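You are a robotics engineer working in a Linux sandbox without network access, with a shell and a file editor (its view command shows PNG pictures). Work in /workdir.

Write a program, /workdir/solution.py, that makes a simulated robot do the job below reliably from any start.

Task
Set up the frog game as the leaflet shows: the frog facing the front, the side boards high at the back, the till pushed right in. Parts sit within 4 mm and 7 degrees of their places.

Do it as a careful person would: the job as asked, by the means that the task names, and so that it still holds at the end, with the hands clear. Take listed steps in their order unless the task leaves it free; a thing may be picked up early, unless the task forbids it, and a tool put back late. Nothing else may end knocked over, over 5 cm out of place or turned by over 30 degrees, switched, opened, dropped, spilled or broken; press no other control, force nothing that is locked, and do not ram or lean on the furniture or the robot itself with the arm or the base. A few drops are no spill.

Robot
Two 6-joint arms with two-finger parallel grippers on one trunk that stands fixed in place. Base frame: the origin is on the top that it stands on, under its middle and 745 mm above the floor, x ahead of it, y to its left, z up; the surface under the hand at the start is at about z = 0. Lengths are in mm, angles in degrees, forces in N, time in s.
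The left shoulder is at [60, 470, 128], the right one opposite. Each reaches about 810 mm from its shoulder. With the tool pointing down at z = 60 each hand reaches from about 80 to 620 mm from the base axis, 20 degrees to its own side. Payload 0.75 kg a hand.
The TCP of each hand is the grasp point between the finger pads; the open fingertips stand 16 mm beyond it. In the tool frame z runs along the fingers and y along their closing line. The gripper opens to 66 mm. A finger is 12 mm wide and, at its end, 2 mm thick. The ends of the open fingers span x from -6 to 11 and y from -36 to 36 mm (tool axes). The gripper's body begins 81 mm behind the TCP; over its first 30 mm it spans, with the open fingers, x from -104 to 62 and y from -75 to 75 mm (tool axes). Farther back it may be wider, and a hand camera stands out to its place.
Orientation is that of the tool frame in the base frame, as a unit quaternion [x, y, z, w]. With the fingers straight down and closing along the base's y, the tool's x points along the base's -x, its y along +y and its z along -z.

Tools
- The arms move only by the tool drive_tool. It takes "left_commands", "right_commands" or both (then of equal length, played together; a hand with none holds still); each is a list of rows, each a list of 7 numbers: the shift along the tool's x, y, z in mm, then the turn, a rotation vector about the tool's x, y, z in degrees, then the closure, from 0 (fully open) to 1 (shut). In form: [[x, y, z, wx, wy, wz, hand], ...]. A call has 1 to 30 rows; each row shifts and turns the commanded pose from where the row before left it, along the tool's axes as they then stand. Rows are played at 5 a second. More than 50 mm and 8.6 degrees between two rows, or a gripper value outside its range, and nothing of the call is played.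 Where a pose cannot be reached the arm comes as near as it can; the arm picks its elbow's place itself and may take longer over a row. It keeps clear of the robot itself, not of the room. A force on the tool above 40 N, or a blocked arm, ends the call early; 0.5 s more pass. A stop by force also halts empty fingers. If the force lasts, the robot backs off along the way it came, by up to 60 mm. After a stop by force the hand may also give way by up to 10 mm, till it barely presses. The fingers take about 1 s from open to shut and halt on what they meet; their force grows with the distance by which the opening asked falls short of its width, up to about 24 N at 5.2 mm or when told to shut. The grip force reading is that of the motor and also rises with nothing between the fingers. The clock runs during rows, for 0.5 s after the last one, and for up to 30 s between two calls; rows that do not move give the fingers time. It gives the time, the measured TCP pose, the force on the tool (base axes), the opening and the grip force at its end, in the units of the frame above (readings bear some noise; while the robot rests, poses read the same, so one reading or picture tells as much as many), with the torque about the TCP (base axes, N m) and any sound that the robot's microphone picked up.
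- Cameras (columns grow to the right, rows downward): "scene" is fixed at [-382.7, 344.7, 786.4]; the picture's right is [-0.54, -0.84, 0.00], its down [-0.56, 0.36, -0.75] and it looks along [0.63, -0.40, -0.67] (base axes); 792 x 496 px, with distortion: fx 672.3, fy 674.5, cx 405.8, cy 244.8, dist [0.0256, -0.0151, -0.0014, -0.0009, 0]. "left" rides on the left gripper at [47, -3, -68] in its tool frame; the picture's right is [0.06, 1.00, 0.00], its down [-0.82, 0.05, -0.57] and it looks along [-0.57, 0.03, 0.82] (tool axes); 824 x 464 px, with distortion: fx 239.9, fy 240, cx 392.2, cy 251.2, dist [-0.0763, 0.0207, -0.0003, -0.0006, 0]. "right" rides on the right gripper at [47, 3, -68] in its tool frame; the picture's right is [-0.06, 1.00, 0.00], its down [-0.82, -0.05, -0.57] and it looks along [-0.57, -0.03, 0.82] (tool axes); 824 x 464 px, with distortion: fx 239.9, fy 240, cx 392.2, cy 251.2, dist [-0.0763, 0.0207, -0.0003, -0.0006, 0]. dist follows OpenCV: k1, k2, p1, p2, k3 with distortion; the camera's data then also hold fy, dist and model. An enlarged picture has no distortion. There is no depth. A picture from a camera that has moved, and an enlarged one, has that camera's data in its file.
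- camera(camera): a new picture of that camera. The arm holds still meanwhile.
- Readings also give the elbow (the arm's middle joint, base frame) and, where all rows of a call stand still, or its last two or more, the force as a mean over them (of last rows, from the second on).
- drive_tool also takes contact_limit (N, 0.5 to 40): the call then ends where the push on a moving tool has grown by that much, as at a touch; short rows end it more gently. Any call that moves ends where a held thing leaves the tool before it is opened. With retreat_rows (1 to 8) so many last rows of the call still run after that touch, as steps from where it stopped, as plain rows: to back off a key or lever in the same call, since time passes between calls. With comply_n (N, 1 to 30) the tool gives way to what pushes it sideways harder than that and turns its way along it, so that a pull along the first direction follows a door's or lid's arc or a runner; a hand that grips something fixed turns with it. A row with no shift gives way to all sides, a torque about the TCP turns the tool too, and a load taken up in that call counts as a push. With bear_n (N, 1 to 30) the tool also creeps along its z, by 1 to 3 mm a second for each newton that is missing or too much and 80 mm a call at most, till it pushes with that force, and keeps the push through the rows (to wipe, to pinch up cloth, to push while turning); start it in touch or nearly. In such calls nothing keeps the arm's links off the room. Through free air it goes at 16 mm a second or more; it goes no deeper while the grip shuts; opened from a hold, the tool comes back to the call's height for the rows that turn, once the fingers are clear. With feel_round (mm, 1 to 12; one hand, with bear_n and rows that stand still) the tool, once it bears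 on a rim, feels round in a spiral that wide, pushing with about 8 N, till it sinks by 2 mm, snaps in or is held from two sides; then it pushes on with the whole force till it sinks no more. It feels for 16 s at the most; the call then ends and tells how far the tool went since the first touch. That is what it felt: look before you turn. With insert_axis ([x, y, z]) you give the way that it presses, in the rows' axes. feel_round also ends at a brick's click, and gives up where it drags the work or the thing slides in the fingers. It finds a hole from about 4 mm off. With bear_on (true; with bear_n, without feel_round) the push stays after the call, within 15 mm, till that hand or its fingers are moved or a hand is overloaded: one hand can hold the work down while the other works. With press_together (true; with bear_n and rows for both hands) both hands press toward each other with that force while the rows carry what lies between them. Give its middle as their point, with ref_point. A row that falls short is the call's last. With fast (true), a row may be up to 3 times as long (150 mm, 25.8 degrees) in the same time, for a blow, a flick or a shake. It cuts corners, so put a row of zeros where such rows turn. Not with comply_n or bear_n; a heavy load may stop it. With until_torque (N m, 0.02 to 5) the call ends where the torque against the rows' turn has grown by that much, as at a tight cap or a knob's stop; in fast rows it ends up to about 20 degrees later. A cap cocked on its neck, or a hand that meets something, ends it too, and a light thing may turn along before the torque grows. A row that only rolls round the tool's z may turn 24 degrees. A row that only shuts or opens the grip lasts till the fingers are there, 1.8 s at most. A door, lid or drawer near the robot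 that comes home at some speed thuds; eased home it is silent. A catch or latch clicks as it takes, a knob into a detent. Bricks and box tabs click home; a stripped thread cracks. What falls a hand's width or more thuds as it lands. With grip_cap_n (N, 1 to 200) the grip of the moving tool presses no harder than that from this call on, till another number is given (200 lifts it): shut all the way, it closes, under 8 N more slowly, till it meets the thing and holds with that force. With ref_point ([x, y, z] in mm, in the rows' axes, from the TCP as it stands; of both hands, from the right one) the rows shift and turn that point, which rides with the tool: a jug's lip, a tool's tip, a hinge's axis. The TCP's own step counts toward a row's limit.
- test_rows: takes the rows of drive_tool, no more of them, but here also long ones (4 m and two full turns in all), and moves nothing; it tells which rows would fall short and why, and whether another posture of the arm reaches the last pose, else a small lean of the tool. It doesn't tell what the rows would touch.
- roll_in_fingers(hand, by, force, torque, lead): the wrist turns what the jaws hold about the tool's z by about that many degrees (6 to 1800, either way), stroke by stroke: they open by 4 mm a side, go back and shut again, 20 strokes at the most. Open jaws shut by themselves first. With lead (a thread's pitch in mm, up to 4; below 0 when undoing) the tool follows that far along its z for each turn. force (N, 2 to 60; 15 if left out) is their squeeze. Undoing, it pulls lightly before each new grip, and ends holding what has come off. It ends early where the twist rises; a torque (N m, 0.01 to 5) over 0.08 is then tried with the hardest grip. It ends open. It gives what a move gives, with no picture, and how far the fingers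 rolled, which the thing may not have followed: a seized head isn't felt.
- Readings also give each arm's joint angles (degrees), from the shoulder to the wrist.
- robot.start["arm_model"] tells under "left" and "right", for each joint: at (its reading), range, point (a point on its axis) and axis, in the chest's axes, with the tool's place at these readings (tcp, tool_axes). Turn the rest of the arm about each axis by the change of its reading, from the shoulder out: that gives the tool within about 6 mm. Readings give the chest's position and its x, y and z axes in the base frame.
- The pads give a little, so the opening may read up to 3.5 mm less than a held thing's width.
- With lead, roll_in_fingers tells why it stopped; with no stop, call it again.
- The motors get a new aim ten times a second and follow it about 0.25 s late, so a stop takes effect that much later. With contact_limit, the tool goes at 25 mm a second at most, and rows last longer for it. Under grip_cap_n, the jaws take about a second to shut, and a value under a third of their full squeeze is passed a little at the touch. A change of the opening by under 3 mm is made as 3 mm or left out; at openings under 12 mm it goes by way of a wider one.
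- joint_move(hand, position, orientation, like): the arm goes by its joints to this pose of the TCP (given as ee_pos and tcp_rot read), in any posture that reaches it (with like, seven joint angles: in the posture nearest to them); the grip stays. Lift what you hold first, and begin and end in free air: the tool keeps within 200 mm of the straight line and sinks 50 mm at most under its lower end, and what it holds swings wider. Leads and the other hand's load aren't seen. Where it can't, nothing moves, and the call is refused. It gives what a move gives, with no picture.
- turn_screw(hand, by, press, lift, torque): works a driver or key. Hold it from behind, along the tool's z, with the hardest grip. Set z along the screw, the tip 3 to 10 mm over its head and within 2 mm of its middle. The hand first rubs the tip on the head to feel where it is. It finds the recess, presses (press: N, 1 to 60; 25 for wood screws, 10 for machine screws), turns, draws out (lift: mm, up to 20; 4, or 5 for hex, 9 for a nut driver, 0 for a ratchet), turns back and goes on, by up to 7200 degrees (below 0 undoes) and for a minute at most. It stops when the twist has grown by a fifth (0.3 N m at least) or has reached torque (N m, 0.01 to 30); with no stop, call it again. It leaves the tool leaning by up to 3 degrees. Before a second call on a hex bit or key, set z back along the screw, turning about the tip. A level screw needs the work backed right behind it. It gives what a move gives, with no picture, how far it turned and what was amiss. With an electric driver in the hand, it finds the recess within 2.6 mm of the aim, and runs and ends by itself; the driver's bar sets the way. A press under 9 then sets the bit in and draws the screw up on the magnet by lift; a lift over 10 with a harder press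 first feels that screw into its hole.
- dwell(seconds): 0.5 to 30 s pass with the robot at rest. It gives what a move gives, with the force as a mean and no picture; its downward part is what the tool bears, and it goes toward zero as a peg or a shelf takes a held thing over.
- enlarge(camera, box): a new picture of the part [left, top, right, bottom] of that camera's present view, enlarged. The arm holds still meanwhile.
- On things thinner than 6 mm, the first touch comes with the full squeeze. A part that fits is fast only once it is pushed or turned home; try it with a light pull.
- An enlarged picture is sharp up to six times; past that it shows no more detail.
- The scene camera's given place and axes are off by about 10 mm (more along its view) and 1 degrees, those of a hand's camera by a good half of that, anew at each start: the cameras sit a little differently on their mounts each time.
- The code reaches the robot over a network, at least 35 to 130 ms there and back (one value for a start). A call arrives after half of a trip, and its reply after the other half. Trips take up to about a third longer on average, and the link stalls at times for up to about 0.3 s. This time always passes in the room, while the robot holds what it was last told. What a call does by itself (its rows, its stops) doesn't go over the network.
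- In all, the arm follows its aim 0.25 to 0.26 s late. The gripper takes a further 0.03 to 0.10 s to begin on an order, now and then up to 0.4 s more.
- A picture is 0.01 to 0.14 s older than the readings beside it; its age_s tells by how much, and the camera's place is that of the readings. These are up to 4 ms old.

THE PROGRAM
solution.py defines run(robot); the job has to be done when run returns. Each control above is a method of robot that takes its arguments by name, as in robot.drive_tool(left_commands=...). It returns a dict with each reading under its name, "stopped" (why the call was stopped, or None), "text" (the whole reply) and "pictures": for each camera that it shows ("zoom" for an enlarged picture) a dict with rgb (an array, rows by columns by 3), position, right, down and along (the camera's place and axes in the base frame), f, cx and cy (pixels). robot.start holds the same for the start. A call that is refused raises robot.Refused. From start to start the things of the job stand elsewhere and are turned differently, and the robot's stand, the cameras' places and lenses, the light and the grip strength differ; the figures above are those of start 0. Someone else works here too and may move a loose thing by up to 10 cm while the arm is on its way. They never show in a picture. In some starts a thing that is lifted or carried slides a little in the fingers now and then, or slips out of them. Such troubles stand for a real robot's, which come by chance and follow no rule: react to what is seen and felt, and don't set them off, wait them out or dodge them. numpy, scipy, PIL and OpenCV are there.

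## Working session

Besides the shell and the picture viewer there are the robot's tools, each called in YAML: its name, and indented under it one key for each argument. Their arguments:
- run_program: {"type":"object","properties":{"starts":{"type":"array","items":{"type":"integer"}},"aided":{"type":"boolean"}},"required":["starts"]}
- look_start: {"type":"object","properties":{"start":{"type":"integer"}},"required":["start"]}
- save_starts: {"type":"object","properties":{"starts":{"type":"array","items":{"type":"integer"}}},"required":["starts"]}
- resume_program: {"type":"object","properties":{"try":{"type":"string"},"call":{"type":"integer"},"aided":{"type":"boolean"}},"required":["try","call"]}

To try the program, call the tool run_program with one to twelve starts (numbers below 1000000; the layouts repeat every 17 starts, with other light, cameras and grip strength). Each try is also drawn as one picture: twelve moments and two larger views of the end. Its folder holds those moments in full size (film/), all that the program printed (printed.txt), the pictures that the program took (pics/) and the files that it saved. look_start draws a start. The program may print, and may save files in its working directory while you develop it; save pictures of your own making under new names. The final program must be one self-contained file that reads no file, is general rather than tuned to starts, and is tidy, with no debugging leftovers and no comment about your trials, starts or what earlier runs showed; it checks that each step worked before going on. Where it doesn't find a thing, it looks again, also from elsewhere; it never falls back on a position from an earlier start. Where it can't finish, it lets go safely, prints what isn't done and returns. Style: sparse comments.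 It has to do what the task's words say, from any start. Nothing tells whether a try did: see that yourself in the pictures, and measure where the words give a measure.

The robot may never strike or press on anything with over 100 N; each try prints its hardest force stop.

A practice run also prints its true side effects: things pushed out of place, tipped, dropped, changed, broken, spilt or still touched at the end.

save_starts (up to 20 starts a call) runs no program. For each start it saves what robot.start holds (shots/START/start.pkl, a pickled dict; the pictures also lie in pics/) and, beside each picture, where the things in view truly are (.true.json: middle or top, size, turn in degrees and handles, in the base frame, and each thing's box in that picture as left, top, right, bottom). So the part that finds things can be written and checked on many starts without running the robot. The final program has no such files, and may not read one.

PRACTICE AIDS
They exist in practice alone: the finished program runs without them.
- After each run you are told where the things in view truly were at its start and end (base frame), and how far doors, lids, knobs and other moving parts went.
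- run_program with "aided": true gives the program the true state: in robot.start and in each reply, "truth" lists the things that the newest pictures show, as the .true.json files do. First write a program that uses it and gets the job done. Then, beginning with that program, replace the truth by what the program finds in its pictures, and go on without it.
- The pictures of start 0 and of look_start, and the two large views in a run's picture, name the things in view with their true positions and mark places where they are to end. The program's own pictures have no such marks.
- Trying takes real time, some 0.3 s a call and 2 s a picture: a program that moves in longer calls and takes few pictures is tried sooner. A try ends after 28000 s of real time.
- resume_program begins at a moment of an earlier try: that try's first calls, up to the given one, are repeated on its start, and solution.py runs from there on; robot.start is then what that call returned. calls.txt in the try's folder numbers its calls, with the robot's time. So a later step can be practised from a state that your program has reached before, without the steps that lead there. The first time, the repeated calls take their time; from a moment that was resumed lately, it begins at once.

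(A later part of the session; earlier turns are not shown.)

```bash
cd /workdir && wc -l src/* && sed -n 1,400p solution.py
```

```text
   90 src/a_base.py
  119 src/b_solid.py
  139 src/c_models.py
  299 src/d_vision.py
  246 src/e_arm.py
  134 src/f_calibrate.py
  118 src/g_parts.py
  326 src/h_table.py
  447 src/i_game.py
 1918 total
"""Sets up the frog game: frog, paddle wheel, bridges, back board, side boards, till.

Every part has a small solid model. Its edges are fitted to the hand cameras' pictures, both to
find the part and to steer it, in the fingers, onto its place on the cabinet.
"""
from contextlib import suppress
from itertools import product

import cv2
import numpy as np
from scipy.sparse.csgraph import dijkstra
from scipy.spatial import ConvexHull
from scipy.spatial.transform import Rotation


# ---------------------------------------------------------------- poses (4 x 4, mm and degrees)

def pose(p=(0, 0, 0), R=None):
    T = np.eye(4)
    T[:3, 3] = p
    if R is not None:
        T[:3, :3] = R
    return T


def shift(x=0.0, y=0.0, z=0.0):
    return pose((x, y, z))


def turn(x=0.0, y=0.0, z=0.0):
    return pose(R=Rotation.from_rotvec([x, y, z], degrees=True).as_matrix())


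def to_pose(v):
    return shift(*v[:3]) @ turn(*v[3:])


def to_vec(T):
    return np.r_[T[:3, 3], Rotation.from_matrix(T[:3, :3]).as_rotvec(degrees=True)]


def inv(T):
    return pose(-T[:3, :3].T @ T[:3, 3], T[:3, :3].T)


def apply(T, P):
    return np.asarray(P, float) @ T[:3, :3].T + T[:3, 3]


def norm(v):
    return np.linalg.norm(v, axis=-1)


def unit(v):
    return v / np.maximum(norm(v), 1e-9)[..., None]


def wrap(angle):
    return (angle + 180) % 360 - 180


def yaw_of(T):
    return np.degrees(np.arctan2(T[1, 0] - T[0, 1], T[0, 0] + T[1, 1]))


def tilt_of(T):
    return np.degrees(np.arccos(np.clip(T[2, 2], -1, 1)))


def flat(x, y, yaw, z=0.0):
    c, s = np.cos(np.radians(yaw)), np.sin(np.radians(yaw))
    return np.array([[c, -s, 0, x], [s, c, 0, y], [0, 0, 1, z], [0, 0, 0, 1]])


def from_axes(origin, axes):
    u, _, vt = np.linalg.svd(np.transpose(axes))
    return pose(origin, u @ vt)


def down(x, y, z, yaw=0.0, lean=0.0):
    """A tool pose with the fingers down; they point towards the camera's side by lean."""
    return flat(x, y, yaw, z) @ turn(y=180 + lean)


def above(tool, height):
    """The tool pose drawn back, as nearly upwards as the plane of its pads allows."""
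    up = (0, 0, 1) - 0.02 * tool[:3, 2]
    return shift(*height * unit(up - (up @ tool[:3, 1]) * tool[:3, 1])) @ tool


# ---------------------------------------------------------------- solid models

class Solid:
    """A convex piece of one colour, with points along its edges. Unseen pieces only hide others."""

    def __init__(self, points, colour, seen=True, creases=False, step=1.0):
        points = np.asarray(points, float)
        hull = ConvexHull(points)
        eq = hull.equations
        self.points, self.colour, self.volume = points[hull.vertices], colour, hull.volume
        self.planes = eq[np.unique(np.round(eq, 4) + 0.0, axis=0, return_index=True)[1]]
        rows = []
        for i, (corners, others) in enumerate(zip(hull.simplices, hull.neighbors) if seen else ()):
            for k, j in enumerate(others):
                bend = eq[i, :3] @ eq[j, :3]
                if j < i or bend > 0.9999:
                    continue
                a, b = points[np.delete(corners, k)]
                n = max(1, int(norm(b - a) / step))
                along = a + (b - a) * ((np.arange(n) + 0.5) / n)[:, None]
                rest = np.r_[unit(b - a), eq[i, :3], eq[j, :3], creases and bend < 0.6]
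                rows.append(np.c_[along, np.tile(rest, (n, 1))])
        self.edges = np.vstack(rows) if rows else np.zeros((0, 13))


class Model:
    """Solids, and the rims of upright round holes in them: (x, y, radius, top, colour)."""

    def __init__(self, solids, holes=()):
        self.solids = solids
        self.planes = np.vstack([s.planes for s in solids])
        self.starts = np.cumsum([0] + [len(s.planes) for s in solids[:-1]])
        self.points = np.vstack([s.points for s in solids])
        edges = [s.edges for s in solids]
        colours = [np.full(len(s.edges), s.colour) for s in solids]
        for x, y, r, top, colour in holes:
            a = np.linspace(0, 2 * np.pi, max(24, int(6 * r)), endpoint=False)
            c, s, o = np.cos(a), np.sin(a), np.zeros(len(a))
            edges.append(np.c_[x + r * c, y + r * s, o + top, -s, c, o, o, o, o + 1, -c, -s, o, o])
            colours.append(np.full(len(a), colour))
        self.edges, self.colours = np.vstack(edges), np.concatenate(colours)
        self.rims = np.arange(len(self.edges)) >= sum(len(s.edges) for s in solids)
        self.solid_colours = np.array([s.colour for s in solids])
        self.skin = thinned(np.vstack([self.points, self.edges[:, :3]]), 10)
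        self.bounds = np.array([self.points.min(0), self.points.max(0)])
        self.middle = self.bounds.mean(0)

    def grounded(self, T, z=0.0):
        """The pose T, raised or lowered till the model's lowest point is at the height z."""
        return shift(z=z - apply(T, self.points)[:, 2].min()) @ T

    def tumbles(self):
        """The ways in which the model can lie on a flat top."""
        centre = np.average([s.points.mean(0) for s in self.solids], 0, [s.volume for s in self.solids])
        planes, kept = ConvexHull(self.points).equations, []
        normals, heights = planes[:, :3], -planes @ np.r_[centre, 1]
        for k in np.argsort(heights):
            if (heights[k] * normals @ normals[k] < heights + 0.1).all() and all(n @ normals[k] < 0.93 for n in kept):
                kept.append(normals[k])
        return [self.grounded(pose(R=Rotation.align_vectors([[0, 0, -1]], [n])[0].as_matrix())) for n in kept]

    def distance(self, P, most=30.0):
        """About how far the nearest of the points lies outside the model."""
        P = P[((P > self.bounds[0] - most) & (P < self.bounds[1] + most)).all(1)]
        gaps = (P @ self.planes[:, :3].T + self.planes[:, 3]).astype(np.float32)
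        return np.maximum.reduceat(gaps, self.starts, axis=1).min(initial=most)

    def mismatch(self, T):
        """How far the model, moved by T, sticks out of its own shape."""
        gaps = apply(T, self.skin) @ self.planes[:, :3].T + self.planes[:, 3]
        return np.maximum.reduceat(gaps, self.starts, axis=1).min(1).max()

    def cast(self, origin, rays):
        """How far along each ray the model begins (inf: missed), and the colour there."""
        slope = (rays @ self.planes[:, :3].T).astype(np.float32)
        gap = (self.planes[:, :3] @ origin + self.planes[:, 3]).astype(np.float32)
        slope[slope == 0] = 1e-9
        t = -gap / slope
        enter = np.maximum.reduceat(np.where(slope < 0, t, -np.inf), self.starts, axis=1)
        leave = np.minimum.reduceat(np.where(slope > 0, t, np.inf), self.starts, axis=1)
        enter[(enter >= leave) | (enter <= 0)] = np.inf
        return enter.min(1), self.solid_colours[enter.argmin(1)]


def thinned(P, cell):
    return P[np.unique(np.round(P / cell), axis=0, return_index=True)[1]]


def filled(corners, step=15):
    """A grid of points between the eight corners of a box or wedge."""
    c = corners.reshape(2, 2, 2, 3)
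    for axis in range(3):
        a, b = c.take(0, axis), c.take(1, axis)
        c = np.linspace(a, b, int(norm(b - a).max() / step) + 2, axis=axis)
    return c.reshape(-1, 3)


def box(xs, ys, zs):
    return np.array([(x, y, z) for x in xs for y in ys for z in zs], float)


def slab(outline, axis, span):
    """A flat outline drawn out along an axis."""
    return np.vstack([np.insert(np.array(outline, float), axis, s, axis=1) for s in span])


def lathe(centre, axis, profile, n=12):
    """Rings (place along the axis, radius) round an axis through centre."""
    a = (np.arange(n) + 0.5) * 2 * np.pi / n
    ring = np.c_[np.cos(a), np.sin(a)]
    return np.vstack([slab(np.array(centre) + r * ring, axis, [s]) for s, r in profile])


def egg(centre, radii, lean=0.0):
    lat = np.radians(np.linspace(-78, 78, 7))
    ball = lathe((0, 0), 2, zip(np.sin(lat), np.cos(lat)), 14)
    return apply(shift(*centre) @ turn(x=lean), ball * radii)


# ---------------------------------------------------------------- the game's parts
# The cabinet's frame: origin on the table under its middle, x to its right, y to its back.

GREEN, BRASS, STEEL, RED, CREAM, WOOD, BROWN, BLACK = range(8)
TABLE_TINT, TABLE_LIGHT = (0.10, -0.10), 4.75
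TOP = 62.0


def ramp(x, lo, hi):
    return np.clip((x - lo) / (hi - lo), 0, 1)


def tints(rgb):
    """Red and blue against green, and lightness, as logarithms."""
    R, G, B = np.moveaxis(np.log(rgb + 8), -1, 0)
    return R - G, B - G, G


def likeness(rgb, colour):
    """How well white-balanced pixels suit a colour, or one colour for each row, from 0 to 1."""
    if np.ndim(colour):
        out = np.zeros(rgb.shape[:-1], np.float32)
        for c in np.unique(colour):
            out[colour == c] = likeness(rgb[colour == c], c)
        return out
    r, b, light = tints(rgb)
    if colour == GREEN:
        return ramp(r, 0.0, -0.12) * ramp(b, -0.6, -0.45)
    if colour == BRASS:
        return ramp(b, -0.35, -0.55) * ramp(r, 0.6, 0.45)
    if colour == STEEL:
        return ramp(r - b, 0.16, 0.08) * ramp(r, -0.2, -0.12) * ramp(light, 3.6, 4.0)
    if colour == RED:
        return ramp(r, 0.22, 0.4) * ramp(b, -0.38, -0.24)
    if colour == CREAM:
        return ramp(r + b, -0.02, -0.07) * ramp(b, -0.42, -0.3) * ramp(r, -0.12, -0.04)
    if colour == WOOD:
        return ramp(b, -0.16, -0.26) * ramp(b, -0.7, -0.55) * ramp(r, 0.5, 0.38) * ramp(r, 0.02, 0.1)
    if colour == BROWN:
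        return ramp(r, 0.15, 0.3)
    return ramp(light, 4.5, 4.2) * ramp(np.abs(r), 0.25, 0.12)


def channel(x, y, yaw):
    """A brass post with a slot; (x, y) is the slot's closed end, which lies towards yaw."""
    cheeks = [slab([(3.5 * s, 0), (7.5 * s, 0), (7.5 * s, 32), (5 * s, 32), (3.5 * s, 29)], 0, (0, -8))
              for s in (-1, 1)]
    return [Solid(apply(flat(x, y, yaw, TOP), p), BRASS) for p in cheeks + [box((0, 2.5), (-7.5, 7.5), (0, 32))]]


def cabinet_model():
    solids = [Solid(box((-140, 140), (-110, 110), (TOP - 8, TOP)), GREEN),
              Solid(box((-140, 140), (-110, 110), (0, 9)), BROWN, creases=True)]
    for s in (-1, 1):
        solids += [Solid(lathe((s * x, y), 2, [(TOP, 3), (TOP + 9.5, 3), (TOP + 11.2, 1.5)]), BRASS)
                   for x, y in ((20, 35), (56, -60), (114, -60))]
        solids += channel(119.2 * s, 100.2, 90 - 90 * s) + channel(131.1, 87.2 * s, 90 * s)
        solids += channel(-131.1, 87.2 * s, 90 * s)
        fork = (19.2 * s, 22.8 * s)
        solids.append(Solid(box(fork, (-68.9, -51.1), (TOP, TOP + 21)), BRASS))
        solids += [Solid(slab(np.array([(3.6, 21), (8.9, 21), (8.9, 34), (5.1, 34), (3.6, 31)]) * (t, 1)
                              + (-60, TOP), 0, fork), BRASS) for t in (-1, 1)]
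        solids += [Solid(box((a * s, b * s), (-110, 110), (9, TOP - 8)), BROWN, creases=True)
                   for a, b in ((52, 60), (129, 140))]
    holes = ((-85, 45), (85, 45), (-85, -60), (0, -60), (85, -60))
    return Model(solids, [(x, y, 16.85, TOP, GREEN) for x, y in holes])


def frog_model():
    solids = [Solid(box((-27, 27), (-28, 28), (0, 12)), BRASS, creases=True),
              Solid(egg((0, 4, 26), (16, 22, 15)), BRASS),
              Solid(egg((0, -14.3, 46.7), (16.4, 16.6, 5.9), -31), BRASS),
              Solid(egg((0, -17, 33), (16, 15, 3), 10), BRASS),
              Solid(egg((0, -16, 39.5), (13.6, 10.7, 5.2)), BROWN, seen=False)]
    for s in (-1, 1):
        solids += [Solid(egg((16.6 * s, 16.5, 19), (6.3, 10.5, 7.5)), BRASS),
                   Solid(egg((8.9 * s, -11, 52.2), (4.2, 4.2, 4.2)), BRASS)]
    return Model(solids, [(20 * s, 0, 3.7, 12, BRASS) for s in (-1, 1)])


def wheel_model():
    paddles = [Solid(apply(turn(x=a), box((-17, 17), (-19, 19), (-1.5, 1.5))), BRASS) for a in (45, 135)]
    return Model(paddles + [Solid(lathe((0, 0), 0, [(-29, 3), (29, 3)]), STEEL)])


def bridge_model():
    a = np.linspace(0, np.pi, 11)
    outer, inner = (np.vstack([(r, 0), np.c_[r * np.cos(a), 16 + r * np.sin(a)], (-r, 0)]) for r in (22.5, 19.5))
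    solids = [Solid(slab(np.vstack([outer[k:k + 2], inner[k:k + 2]]), 1, (-9, 9)), STEEL) for k in range(12)]
    solids += [Solid(lathe((x, 0), 2, [(0, 8), (8, 8)], 20), STEEL, creases=True) for x in (-29, 29)]
    return Model(solids, [(x, 0, 3.6, 8, STEEL) for x in (-29, 29)])


def till_model():
    walls = (((-50, -46), (0, 84)), ((46, 50), (0, 84)), ((-50, 50), (0, 1)), ((-50, 50), (80, 84)))
    return Model([Solid(box(xs, ys, (0, 36)), WOOD) for xs, ys in walls] + [
        Solid(box((-50, 50), (0, 84), (0, 4)), WOOD),
        Solid(box((-58, 58), (-8, 0), (0, 42)), RED),
        Solid(lathe((0, 21), 1, [(-8, 4.5), (-18, 4.5)]), BRASS),
        Solid(lathe((0, 21), 1, [(-18, 9), (-27.5, 9)], 16), BRASS)])


def obstacle(*pieces):
    return Model([Solid(p, BLACK, seen=False) for p in pieces])


def board_model(outline, colour):
    return Model([Solid(slab(outline, 1, (-3, 3)), colour)])


TIP, ROOT = box((-2.1, 8.3), (-0.1, 0.3), (16,)), box((-23.9, 20.4), (6, 26.8), (-45,))
KNUCKLE = box((-26, 22), (6, 38), (-45, -90))
FINGER = np.vstack([filled(np.stack([TIP, ROOT], 1), 8), filled(KNUCKLE)])
BLOCKS = (box((-22, 22), (-75, 75), (-81, -105)), box((34, 64), (-20, 20), (-58, -100)),
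          box((-104, 35), (-25, 25), (-98, -145)), box((-35, 35), (-35, 35), (-145, -220)))
TUBE = box((-35, 35), (-35, 35), (-235, 130))
HAND, SLEEVE = np.vstack([filled(b, 14) for b in BLOCKS]), filled(TUBE, 36)


def finger_model(width):
    """The two fingers in the tool's frame. Only their ends are fitted."""
    between = lambda s: TIP + s * (ROOT - TIP)
    pieces = ((TIP, between(0.62)), (between(0.6), ROOT), (between(0.62), KNUCKLE))
    return Model([Solid((np.vstack(p) + (0, width / 2, 0)) * (1, s, 1), BLACK, seen=k == 0)
                  for s in (-1, 1) for k, p in enumerate(pieces)])


CABINET, FROG, WHEEL, BRIDGE, TILL = cabinet_model(), frog_model(), wheel_model(), bridge_model(), till_model()
ARCH = ((118, 0), (118, 75), (90, 97), (45, 111), (0, 115))
BACK = board_model([(s * x, z) for s in (-1, 1) for x, z in ARCH], CREAM)
SIDE = board_model([(-86, 0), (86, 0), (86, 75), (60, 75), (-86, 42)], RED)
BODY, FOREARM = obstacle(*BLOCKS), obstacle(TUBE)
TABLE = obstacle(box((-900, 900), (-900, 900), (-200, 0)))
RACK = obstacle(box((-75, 75), (-60, 60), (0, 24)))
LEAFLET = obstacle(slab([(0, 0), (193, 0), (112, 265)], 1, (-414, 6)))
MAST = obstacle(lathe((0, 0), 2, [(0, 48), (46, 48)]), lathe((0, 0), 2, [(46, 32), (600, 32)]))
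ARM_FOOT = obstacle(lathe((0, 0), 2, [(0, 107), (22, 107)]), lathe((0, 0), 2, [(0, 88), (155, 88), (200, 50)]))


# ---------------------------------------------------------------- fitting models to pictures

class Frame:
    """A pose to be estimated. It is believed to within sigma, along and about its own axes."""

    def __init__(self, T, sigma=None):
        self.T, self.prior = T.copy(), T.copy()
        self.sigma = None if sigma is None else np.repeat(sigma, 6 // len(sigma)).astype(float)


def chained(frames):
    T = np.eye(4)
    for f in frames:
        T = T @ f.T
    return T


def camera_pose(picture):
    return from_axes(picture["position"], [picture[k] for k in ("right", "down", "along")])


class View:
    """A picture, the chain of frames that leads to its camera, and the things in it."""

    def __init__(self, picture, chain):
        self.rgb = cv2.GaussianBlur(picture["rgb"].astype(np.float32), (0, 0), 0.6)
        self.f = np.array([picture["f"], picture.get("fy", picture["f"])])
        self.c = np.array([picture["cx"], picture["cy"]])
        self.dist = np.array(picture.get("dist", np.zeros(5)), float)
        self.size = np.array(self.rgb.shape[1::-1])
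        self.chain, self.things = chain, []

    def add(self, model, chain, fitted=True):
        self.things.append((model, chain, fitted))
        return self

    def pixels(self, uv):
        return cv2.remap(self.rgb, uv.astype(np.float32), None, cv2.INTER_LINEAR, borderMode=cv2.BORDER_REPLICATE)

    def gains(self):
        """Factors that balance the colours: roughly by the fingers (the first thing in view), then by the table."""
        model, chain, _ = self.things[0]

        def grey(solids):
            blend = lambda P: np.random.default_rng(0).dirichlet(np.full(len(P), 0.7), 300) @ P
            uv = self.project(apply(self.relative(chain), np.vstack([blend(s.points) for s in solids])))
            seen = self.pixels(uv[None, self.inside(uv)])[0] + 0.5
            seen = seen[seen.sum(1) > min(20, 0.5 * seen.sum(1).max())]
            return np.median(seen[seen.sum(1) < 2 * np.percentile(seen.sum(1), 30)], 0)

        ends, roots = grey(model.solids[::3]), grey(model.solids[1::3] + model.solids[2::3])
        gains = 30 * roots[1] / roots / max(ends[1], roots[1])
```

```bash
cd /workdir && cat src/g_parts.py src/h_table.py
```

```text
# ---------------------------------------------------------------- the parts, their grasps and their ways in

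LEANS, ALL_ROUND = range(-40, 41, 10), range(-170, 181, 10)
ALONG, ACROSS = (90, -90), (0, 180)


class Grasp:
    """A tool pose in a part's frame, the width that the jaws meet there, and how little it is liked."""

    def __init__(self, T, width, opening, cost):
        self.T, self.width, self.opening, self.cost = T, width, opening, cost

    def squared(self, hold):
        """A part's pose in the tool's frame, once the pads have centred it and set it straight."""
        return to_pose(to_vec(hold @ self.T) * [1, 0, 1, 0, 1, 0]) @ inv(self.T)


def grasps(model, site, depth, yaws, width, opening, cost=0.0, leans=LEANS):
    """Grasps down the site's z axis, with the pads on the site and the fingertips depth beyond it."""
    found, fingers = [], finger_model(width + 4)
    for yaw, lean in product(yaws, leans):
        T = site @ down(0, 0, 0, yaw, lean) @ shift(-3, 0, depth - 16 - 0.07 * min(abs(lean), 40))
        P = apply(inv(T), model.skin)
        if BODY.distance(P) > 6 and fingers.distance(P) > 0:
            found.append(Grasp(T, width, opening, cost + 0.3 * abs(lean)))
    return found


class Part:
    """seat: its place on the cabinet. way: the poses by which it gets there, from the seat.

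    feeling: poses to pass before the way's last but one. keys: its points that have to meet the cabinet.
    rest: how it stands before the job. passing: the grasps for moving it elsewhere first.
    views: pictures of it, where it lies askew.
    """

    def __init__(self, name, model, hand, seat, way, keys, grasps, rest=np.eye(4), twofold=True):
        self.name, self.model, self.hand, self.way, self.rest = name, model, hand, way, rest
        self.grasps = self.passing = grasps
        self.seats = [seat, seat @ turn(z=180)][:1 + twofold]
        self.seat, self.keys, self.play = seat, np.array(keys, float), 3.2
        self.yaws, self.tumbles = range(0, 180 if twofold else 360, 15), model.tumbles()
        self.T, self.views, self.feeling = None, [], []
        self.lost, self.doubted, self.racked, self.seated = True, False, False, False

    def note(self, T, views=()):
        self.T, self.views, self.lost, self.doubted = T, list(views), False, False


def board(name, model, hand, seat, slot, grasps, passing):
    """One end goes in first and is brought up to the end of its slot; then the other end feels for its own."""
    end = model.bounds[1, 0]

    def tilted(x, z, up=15, aside=0):
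        return shift(end + x, 0, z) @ turn(0, *np.degrees([up, aside]) / (2 * end)) @ shift(-end)

    way = [tilted(-3.7, 38), tilted(-3.7, 23), tilted(2, 23), shift(3, 0, 21), shift(z=-2)]
    part = Part(name, model, hand, seat, way, [(-end, 0, 0), (end, 0, 0)], grasps, shift(0, slot, 9), model is BACK)
    part.feeling = [tilted(2.5, 22, 8), tilted(2.7, 22, 7, 4), tilted(2.9, 22, 6, -4)]
    part.passing, part.play, part.racked = passing, 6.5, True
    part.tumbles = [model.grounded(turn(x=lean)) for lean in range(-90, 91, 18)]
    return part


def side_board(side, x, slot):
    faces = grasps(SIDE, shift(8, 0, 49), 14, ACROSS, 6, 26)
    faces += grasps(SIDE, shift(-36, 0, 40), 13, [180], 6, 26, leans=(30, 35, 40))
    passing = grasps(SIDE, shift(64, 0, 61), 14, [0], 6, 26, leans=(15, 20))
    for (along, width), face in product(((-22, 56), (-50, 50)), (90, -90)):
        edges = shift(along, 0, width / 2) @ turn(y=-6.4) @ turn(x=face)
        passing += grasps(SIDE, edges, 4, ACROSS, width, 66, 20 - 0.5 * along, (-20, 0, 20))
    return board(f"{side} side board", SIDE, side, flat(x, 0, 90, TOP), slot, faces, passing)


def bridge(side, x):
    choice = grasps(BRIDGE, shift(z=37), 19, ACROSS, 18, 40) + grasps(BRIDGE, shift(z=19), 6, ALONG, 45, 62, 20)
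    for leg in (-21, 21):
        choice += grasps(BRIDGE, shift(leg, 0, 16), 8, ACROSS, 18, 36, 25, ALL_ROUND)
    part = Part(f"{side} bridge", BRIDGE, "right", shift(x, -60, TOP), lowered(17, 4.5, -2), ends(29), choice)
    sideways = [s * lean for s in (-1, 1) for lean in range(60, 111, 10)]
    part.passing = choice + grasps(BRIDGE, shift(z=20), 6, ALONG, 45, 62, 20, sideways)
    return part


def till():
    """Its right back corner goes in first and is brought up to the bay's wall; then the left one fits."""
    cornered = lambda x, y, yaw, z=4.5: flat(50 + x, y, yaw, z) @ shift(-50, -84)
    way = [cornered(-4, -7, 6), cornered(-4, 10, 6), cornered(2.3, 10, 6), cornered(1.7, 24, 0), cornered(0, 53, 0, 2)]
    right, left = (grasps(TILL, shift(20 * s, -4, 30), 12, ACROSS, 8, 28)
                   + grasps(TILL, shift(48 * s, 18, 27), 12, ALONG, 4, 24, 10) for s in (1, -1))
    part = Part("till", TILL, "right", shift(0, -110, 9), way, [(-50, 84, 0), (50, 84, 0)], right, twofold=False)
    part.passing = right + left
    return part


def ends(x):
    return [(-x, 0, 0), (x, 0, 0)]


def lowered(*heights):
    return [shift(z=z) for z in heights]


def game_parts():
    """The parts in the leaflet's order."""
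    frog = Part("frog", FROG, "right", shift(0, 35, TOP), lowered(17, 4.5, -2), ends(20),
                grasps(FROG, shift(z=7), 4, ALONG, 54, 66, 0, ALL_ROUND)
                + grasps(FROG, shift(z=7), 4, ACROSS, 56, 66, 25, ALL_ROUND), twofold=False)
    wheel = Part("paddle wheel", WHEEL, "right", shift(0, -60, TOP + 24), lowered(27, 15, 6, -2), ends(21),
                 grasps(WHEEL, shift(), 9, ALONG, 58, 66, 0, range(-70, 71, 10))
                 + grasps(WHEEL, shift(), 12, ACROSS, 29, 48, 15, range(-70, 71, 10)), shift(z=14.5))
    tops = [g for x, z in ((0, 101), (30, 98), (-30, 98), (55, 94), (-55, 94))
            for g in grasps(BACK, shift(x, 0, z), 14, ACROSS, 6, 26, 0.25 * abs(x))]
    back = board("back board", BACK, "left", shift(0, 100.2, TOP), -42, tops, [])
    return [frog, wheel, bridge("left", -85), bridge("right", 85), back,
            side_board("right", 131.1, 0), side_board("left", -131.1, 42), till()]


# ---------------------------------------------------------------- what is where, and getting about

def room(things, P):
    return min(model.distance(apply(inv(T), P), 60) for model, T in things)


def crowding(things, P, wanted=15):
    """A cost that grows as the points come near things."""
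    gaps = np.array([room([thing], P) for thing in things])
    return (2 * np.maximum(wanted - gaps, 0) + 30 * np.maximum(2 - gaps, 0)).sum()


def cheapest(options, *extras):
    """Of (cost, choice) pairs the choice that costs least once the extra costs are added, or None."""
    least, best = np.inf, None
    for cost, choice in sorted(options, key=lambda o: o[0]):
        for extra in extras:
            cost += extra(choice) if cost < least else 0
        if cost < least:
            least, best = cost, choice
    return best


def level(T):
    return flat(*T[:2, 3], yaw_of(T))


class Table:
    """Keeps track of the things on the table, and moves the arms among them."""

    def __init__(self, robot):
        self.right, self.left = self.arms = Arm(robot, "right"), Arm(robot, "left")
        self.feet = [(ARM_FOOT, shift(*arm.shoulder[:2])) for arm in self.arms]
        self.cabinet = self.leaflet = self.rack = None
        self.parts, self.astray, self.random = game_parts(), False, np.random.default_rng(0)
        self.boards, self.till = self.parts[4:7], self.parts[7]

    def other(self, arm):
        return self.left if arm is self.right else self.right

    def lying(self, but=None):
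        return [p for p in self.parts if not p.lost and p not in (but, self.left.held, self.right.held)]

    def things(self, but=None):
        """Models and poses of all that stands on the table."""
        fixed = [(CABINET, self.cabinet), (MAST, np.eye(4)), (LEAFLET, self.leaflet), (RACK, self.rack)]
        return [t for t in fixed if t[1] is not None] + [(p.model, p.T) for p in self.lying(but)]

    def obstacles(self, but=None):
        return self.things(but) + self.feet

    def move_cabinet(self, T):
        for part in self.parts:
            if part.seated:
                part.T = T @ inv(self.cabinet) @ part.T
        self.cabinet = T

    def ways(self, arm, goal, margins=(25, 25, 18, 14, 10, 10)):
        """Yields short free ways to these joint angles, by scattered stops. Each round adds stops."""
        body, things = arm.body(), self.obstacles() + self.other(arm).things() + [(TABLE, np.eye(4))]
        clearance = lambda q: room(things, arm.points(q, body))
        place = lambda q: np.r_[arm.fk(q)[:3, 3], 2 * q]
        ends = [(place(q), clearance(q)) for q in (arm.aim, goal)]
        free = lambda q: clearance(q) > min([margin] + [c - 2 + 0.3 * max(norm(place(q) - p) - 50, 0) for p, c in ends])
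        random, stops, edges = self.random, [arm.aim, goal], {}
        new = [shift(z=z) @ arm.fk(q) for q in stops for z in (40, 80, 130, 190)]
        for margin in margins if ends[1][1] > 2 else ():
            for q in random.dirichlet((0.7, 0.7, 0.3), 50) @ [arm.aim, goal, arm.reach(arm.berth)]:
                new.append(shift(*random.uniform((-90, -90, 0), (90, 90, 170))) @ arm.fk(q))
            for q in [arm.aim, goal] * 15:
                T = shift(*random.uniform((-70, -70, 0), (70, 70, 120))) @ arm.fk(q)
                new.append(T @ turn(*random.normal(0, 12, 3)))
            stops, new = stops + [q for q in [*map(arm.solve, new), *arm.trail] if q is not None and free(q)], []
            P = np.array([place(q) for q in stops])
            cost = (norm(P - P[:, None]) + 40) * (1 + bool(arm.held) * (P[:, 2] + P[:, 2:3]) / 400)
            for (i, j), ok in edges.items():
                cost[i, j] *= 1 if ok else np.inf
            for _ in range(250):
                before, way = dijkstra(cost, indices=1, return_predecessors=True)[1], [0]
                while before[way[-1]] >= 0:
                    way.append(before[way[-1]])
                if way[-1] != 1:
                    break
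                for i, j in set(zip(way, way[1:])) - set(edges):
                    between = np.linspace(stops[i], stops[j], int(norm(P[i] - P[j]) / 25) + 3)[1:-1]
                    edges[i, j] = edges[j, i] = all(map(free, random.permutation(between)))
                    if not edges[i, j]:
                        cost[i, j] = cost[j, i] = np.inf
                        break
                else:
                    log("  route", arm.hand, margin, [arm.fk(stops[k])[:3, 3].round() for k in way[1:]])
                    arm.trail = arm.trail[-4:] + [stops[k] for k in way[:-1]]
                    for i, j in zip(way, way[1:]):
                        edges[i, j] = edges[j, i] = False
                    yield [q for i, j in zip(way, way[1:]) for q in arm.sweep(stops[i], stops[j], 35)]
                    break

    def route(self, arm, goal):
        return next(filter(arm.admits, self.ways(arm, goal)), None)

    def travel(self, arm, goal):
        path = self.route(arm, arm.reach(goal)) or next(self.ways(arm, arm.reach(goal)), None)
        if not path:
            raise Trouble(f"the {arm.hand} arm has no free way")
        arm.play(path)

    def park(self, arm):
        if norm(arm.T[:3, 3] - arm.berth[:3, 3]) > 30:
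            self.travel(arm, arm.berth)

    def watch(self, arm, model, T, axis, things, target):
        """Brings the camera to where it sees the model at T well, as nearly along the axis as may be."""
        P = apply(T, model.skin[::len(model.skin) // 150 + 1])
        arm.opening, options = 40, []
        body = arm.body()
        for distance in 0.4 * np.ptp(model.bounds[:, 0]) + np.array([175, 235]):
            for yaw in range(-160, 161, 20):
                for lean in (-50, -35, -15, 25, 50):
                    goal = arm.gaze(target, distance, yaw, lean)
                    q = arm.solve(goal)
                    clearance = -1 if q is None else room(things, arm.points(q, body))
                    if clearance < 22:
                        continue
                    camera = goal @ arm.mount.T
                    eye, (x, y, z) = camera[:3, 3], apply(inv(camera), P).T
                    seen = (np.abs(x) < 1.3 * z) & (y > -0.9 * z) & (y < -0.12 * z)
                    for other, at in things:
                        if other not in (model, ARM_FOOT):
                            seen &= other.cast(apply(inv(at), eye), (P - eye) @ at[:3, :3])[0] > 0.98
                    worth = 100 * seen.mean() * (0.4 + abs(unit(target - eye) @ axis)) * 220 / norm(target - eye)
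                    options.append((0.6 * max(45 - clearance, 0) + 0.05 * abs(yaw) - worth, goal))
        for _, goal in sorted(options, key=lambda o: o[0])[:4]:
            log("  watch", arm.hand, _, goal[:3, 3])
            path = self.route(arm, arm.solve(goal))
            if path:
                return arm.play(path)
        raise Trouble(f"the {arm.hand} camera cannot get a view")

    # ------------------------------------------------------------ looking

    def look(self, arm, things):
        """A picture in which these things hide what lies behind them."""
        view = arm.look()
        for model, T in things + self.other(arm).things():
            if model is not RACK:
                view.add(model, [Frame(T)], fitted=False)
        return view

    def views_of(self, target, things):
        """Pictures of a place from two sides, by a free hand."""
        arm = min(self.arms, key=lambda a: 1e3 * bool(a.held) - a.side * target[1])
        self.park(self.other(arm))
        arm.opening, views = 40, []
        for yaw in wrap(self.random.uniform(-60, 60) + np.array([-50, 50, 130, -130])):
            q = arm.solve(arm.gaze(np.r_[target, 40], 290, yaw, -8))
            path = q is not None and len(views) < 2 and self.route(arm, q)
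            if path:
                arm.play(path)
                views.append(self.look(arm, things))
                views[-1].chain[0].sigma *= 3
        return views

    def plausible(self, model, place, within):
        """A test of whether a pose lies near the place, with the model on the table or on the cabinet."""
        def test(T):
            x, y, _ = middle = apply(T, model.middle)
            near = norm(middle[:2] - place) < within and -50 < x < 560 and abs(y) < 600
            over = (np.abs(apply(inv(self.cabinet), middle)[:2]) < (142, 112)).all()
            return (near and over == (apply(T, model.points)[:, 2].min() > TOP / 2)
                    and room(self.feet + [(MAST, np.eye(4))], np.array([(x, y, 10)])) > 0)
        return test

    def survey(self, wanted):
        """Looks over the table on the right for the leaflet and for parts that stand upright."""
        arm = self.right
        arm.opening = 40
        for *target, yaw in ((330, -280, 140), (310, -340, 30), (170, -290, 40), (390, -240, 60)):
            missing = [p for p in wanted if p.lost]
            if not missing and self.leaflet is not None:
                return
            self.travel(arm, arm.gaze(np.r_[target, 0], 300, yaw, 10))
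            view = self.look(arm, self.things())
            if self.leaflet is None:
                self.leaflet = find_leaflet(view)
                if self.leaflet is not None:
                    view.add(LEAFLET, [Frame(self.leaflet)], fitted=False)
            for part in missing:
                log(" ", part.name)
                T = spot([view], part.model, [part.rest], part.yaws, self.plausible(part.model, target, 300))
                if T is not None:
                    part.note(T)
                    view.add(part.model, [Frame(T)], fitted=False)
            show(view, "survey")

    def find_rack(self):
        """Finds the boards that still stand in their rack."""
        arm, boards = self.left, [p for p in self.boards if p.racked]
        model = Model([Solid(apply(p.rest, p.model.points), p.model.solid_colours[0]) for p in boards[::-1]])
        arm.opening = 40
        self.park(self.right)
        for *target, yaw in ((290, 240, -50), (290, 260, 130), (400, 280, -40), (180, 250, -20), (300, 380, 90)):
            self.travel(arm, arm.gaze(np.r_[target, 40], 320, yaw, 0))
            view = self.look(arm, [t for t in self.things() if not any(t[1] is p.T for p in boards)])
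            T = spot([view], model, [np.eye(4)], range(0, 360, 10), self.plausible(model, target, 300))
            if T is not None:
                show(view, "rack", model, T)
                self.rack = T
                for part in boards:
                    part.note(T @ part.rest)
                return

    def find(self, part):
        """Looks for a part, however it lies: first where it was last, then all over the table."""
        model, part.lost = part.model, True
        if part.racked:
            self.find_rack()
        places = [(300, -280), (230, 0), (300, 280), (430, 0), (120, -250), (120, 250), (300, -470), (300, 470)]
        if part.T is not None:
            last = apply(part.T, model.middle)[:2]
            places = [last, last] + sorted(places, key=lambda p: norm(p - last))
        rests = [shift(z=z) @ T for z in (0, TOP + 3) for T in part.tumbles]
        for place in places if part.lost else ():
            views = self.views_of(place, self.things())
            T = spot(views, model, rests, part.yaws, self.plausible(model, place, 180), askew=True)
            for view in views:
                show(view, "find", model, T)
            if T is not None:
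                on_table = any(norm((T - rest)[2] * (30, 30, 30, 1)) < 1.5 for rest in part.tumbles)
                if on_table and part not in self.boards:
                    views = []
                else:
                    T = measure(views, model, T, ANYHOW)[1]
                alike = [T @ turn(x=a) for a in range(0, 360, 90 if model is WHEEL else 360)]
                return part.note(min(alike, key=tilt_of), views)
        if part.lost:
            raise Trouble(f"the {part.name} was not found")

    def find_cabinet_again(self):
        for _ in range(3):
            views = self.views_of(self.cabinet[:2, 3], [(MAST, np.eye(4))])
            T = spot(views, CABINET, [np.eye(4)], yaw_of(self.cabinet) + np.arange(-60, 61, 10), lambda T: True)
            if T is not None:
                self.astray = False
                return self.move_cabinet(level(T))
        self.astray = False

    def refit(self, arm, part):
        """Measures a lying part anew from where the arm stands."""
        view = self.look(arm, self.things(but=part))
        for earlier in part.views:
            earlier.chain[0].sigma = 3 * view.chain[0].sigma
        sigma = ANYHOW if part.views else ON_TABLE
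        met, T = measure(part.views + [view], part.model, part.T, sigma, (14, 8, 4, 3, 2), 300)
        if part.views:
            met = min(met, measure([view], part.model, T, ON_TABLE, (2,))[0] + 0.1)
        log("refit", part.name, met, to_vec(inv(part.T) @ T))
        show(view, "refit", part.model, T)
        # Of a bridge on its side little shows but the upper rim.
        if met < (0.28 if part.model is BRIDGE and tilt_of(T) > 30 else 0.45):
            part.lost = True
            raise Trouble(f"the {part.name} is not where it was")
        part.note(arm.T @ inv(view.chain[0].T) @ T, part.views and part.views[-3:] + [view])

    def sight(self, arms, part=None, loose=1):
        """Measures the cabinet, and a part on it or in the first arm's hand, as that arm's readings have them."""
        arm, views = arms[0], [a.look() for a in arms]
        tool = views[0].chain[0]
        cabinet = Frame(level(self.cabinet), (2 * loose, 2 * loose, 0.3, 0.05, 0.05, 0.7 * loose))
        if arm.held not in self.boards:
            views[1].chain[0].sigma *= 3
        for view, a in zip(views, arms):
            for p in self.lying(but=part):
                view.add(p.model, [cabinet, Frame(inv(self.cabinet) @ p.T)] if p.seated else [Frame(p.T)], False)
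            view.add(MAST, [], False)
            if a is not arm:
                view.add(finger_model(arm.width), [tool]).add(BODY, [tool], False)
        if arm.held:
            pads = shift(3, 0, 8)
            thin = arm.grasp.width < 10
            slip = Frame(np.eye(4), (4, 0.1, 4, 0.1, 6, 0.1) if thin else (4, 0.3, 4, 0.7, 6, 0.7))
            chain = [tool, Frame(pads), slip, Frame(inv(pads) @ (arm.grasp.squared(arm.hold) if thin else arm.hold))]
        elif part:
            slip = Frame(np.eye(4), (3, 3))
            chain = [cabinet, Frame(inv(self.cabinet) @ part.T), slip]
        for view in views:
            view.add(CABINET, [cabinet])
            if part:
                view.add(part.model, chain)
        reaches = (16, 10, 6, 3, 2, 2)
        if arm.held:
            sigma, slip.sigma = slip.sigma, np.minimum(slip.sigma, 0.3)
        met = fit(views, reaches, 300)
        if met[CABINET][0] < 0.6:
            starts = [level(self.cabinet) @ flat(*move) for move in star(12, 12, 5)]
            best_fit(views, cabinet, starts, reaches, loyalty=0.12)
            met = fit(views, reaches[2:], 300)
        if arm.held:
            slip.sigma = sigma
            met = fit(views, reaches[3:], 300)
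            slips = star(8, 8, 14)[:7 if met[part.model][0] < 0.55 else 1]
            steady = {f: f.T for v in views for f in v.chain + chain + [cabinet]}
            best_fit(views, slip, [shift(x, 0, z) @ turn(y=a) for x, z, a in slips], reaches)
            slipped = fit(views, reaches[3:], 300)
            if slipped[part.model][0] > met[part.model][0] + 0.06:
                met = slipped
            else:
                for f, T in steady.items():
                    f.T = T
        seen = arm.T @ inv(tool.T)
        log("sight", [(round(float(s), 2), n) for s, n in met.values()], "cab", to_vec(inv(self.cabinet) @ seen @ cabinet.T)[[0, 1, 2, 5]],
            "slip", to_vec(slip.T) if part else "")
        for view in views:
            show(view, "sight")
        if met[CABINET][0] < 0.45 and met[CABINET][1] > 40:
            self.astray = True
            raise Trouble("the cabinet is not where it was")
        self.move_cabinet(seen @ cabinet.T)
        if part:
            if met[part.model][0] < 0.4:
                part.lost = not arm.held
                raise Trouble(f"the {part.name} is not where it should be")
            part.T = seen @ chained(chain)
            if arm.held:
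                arm.hold = inv(arm.T) @ part.T
```

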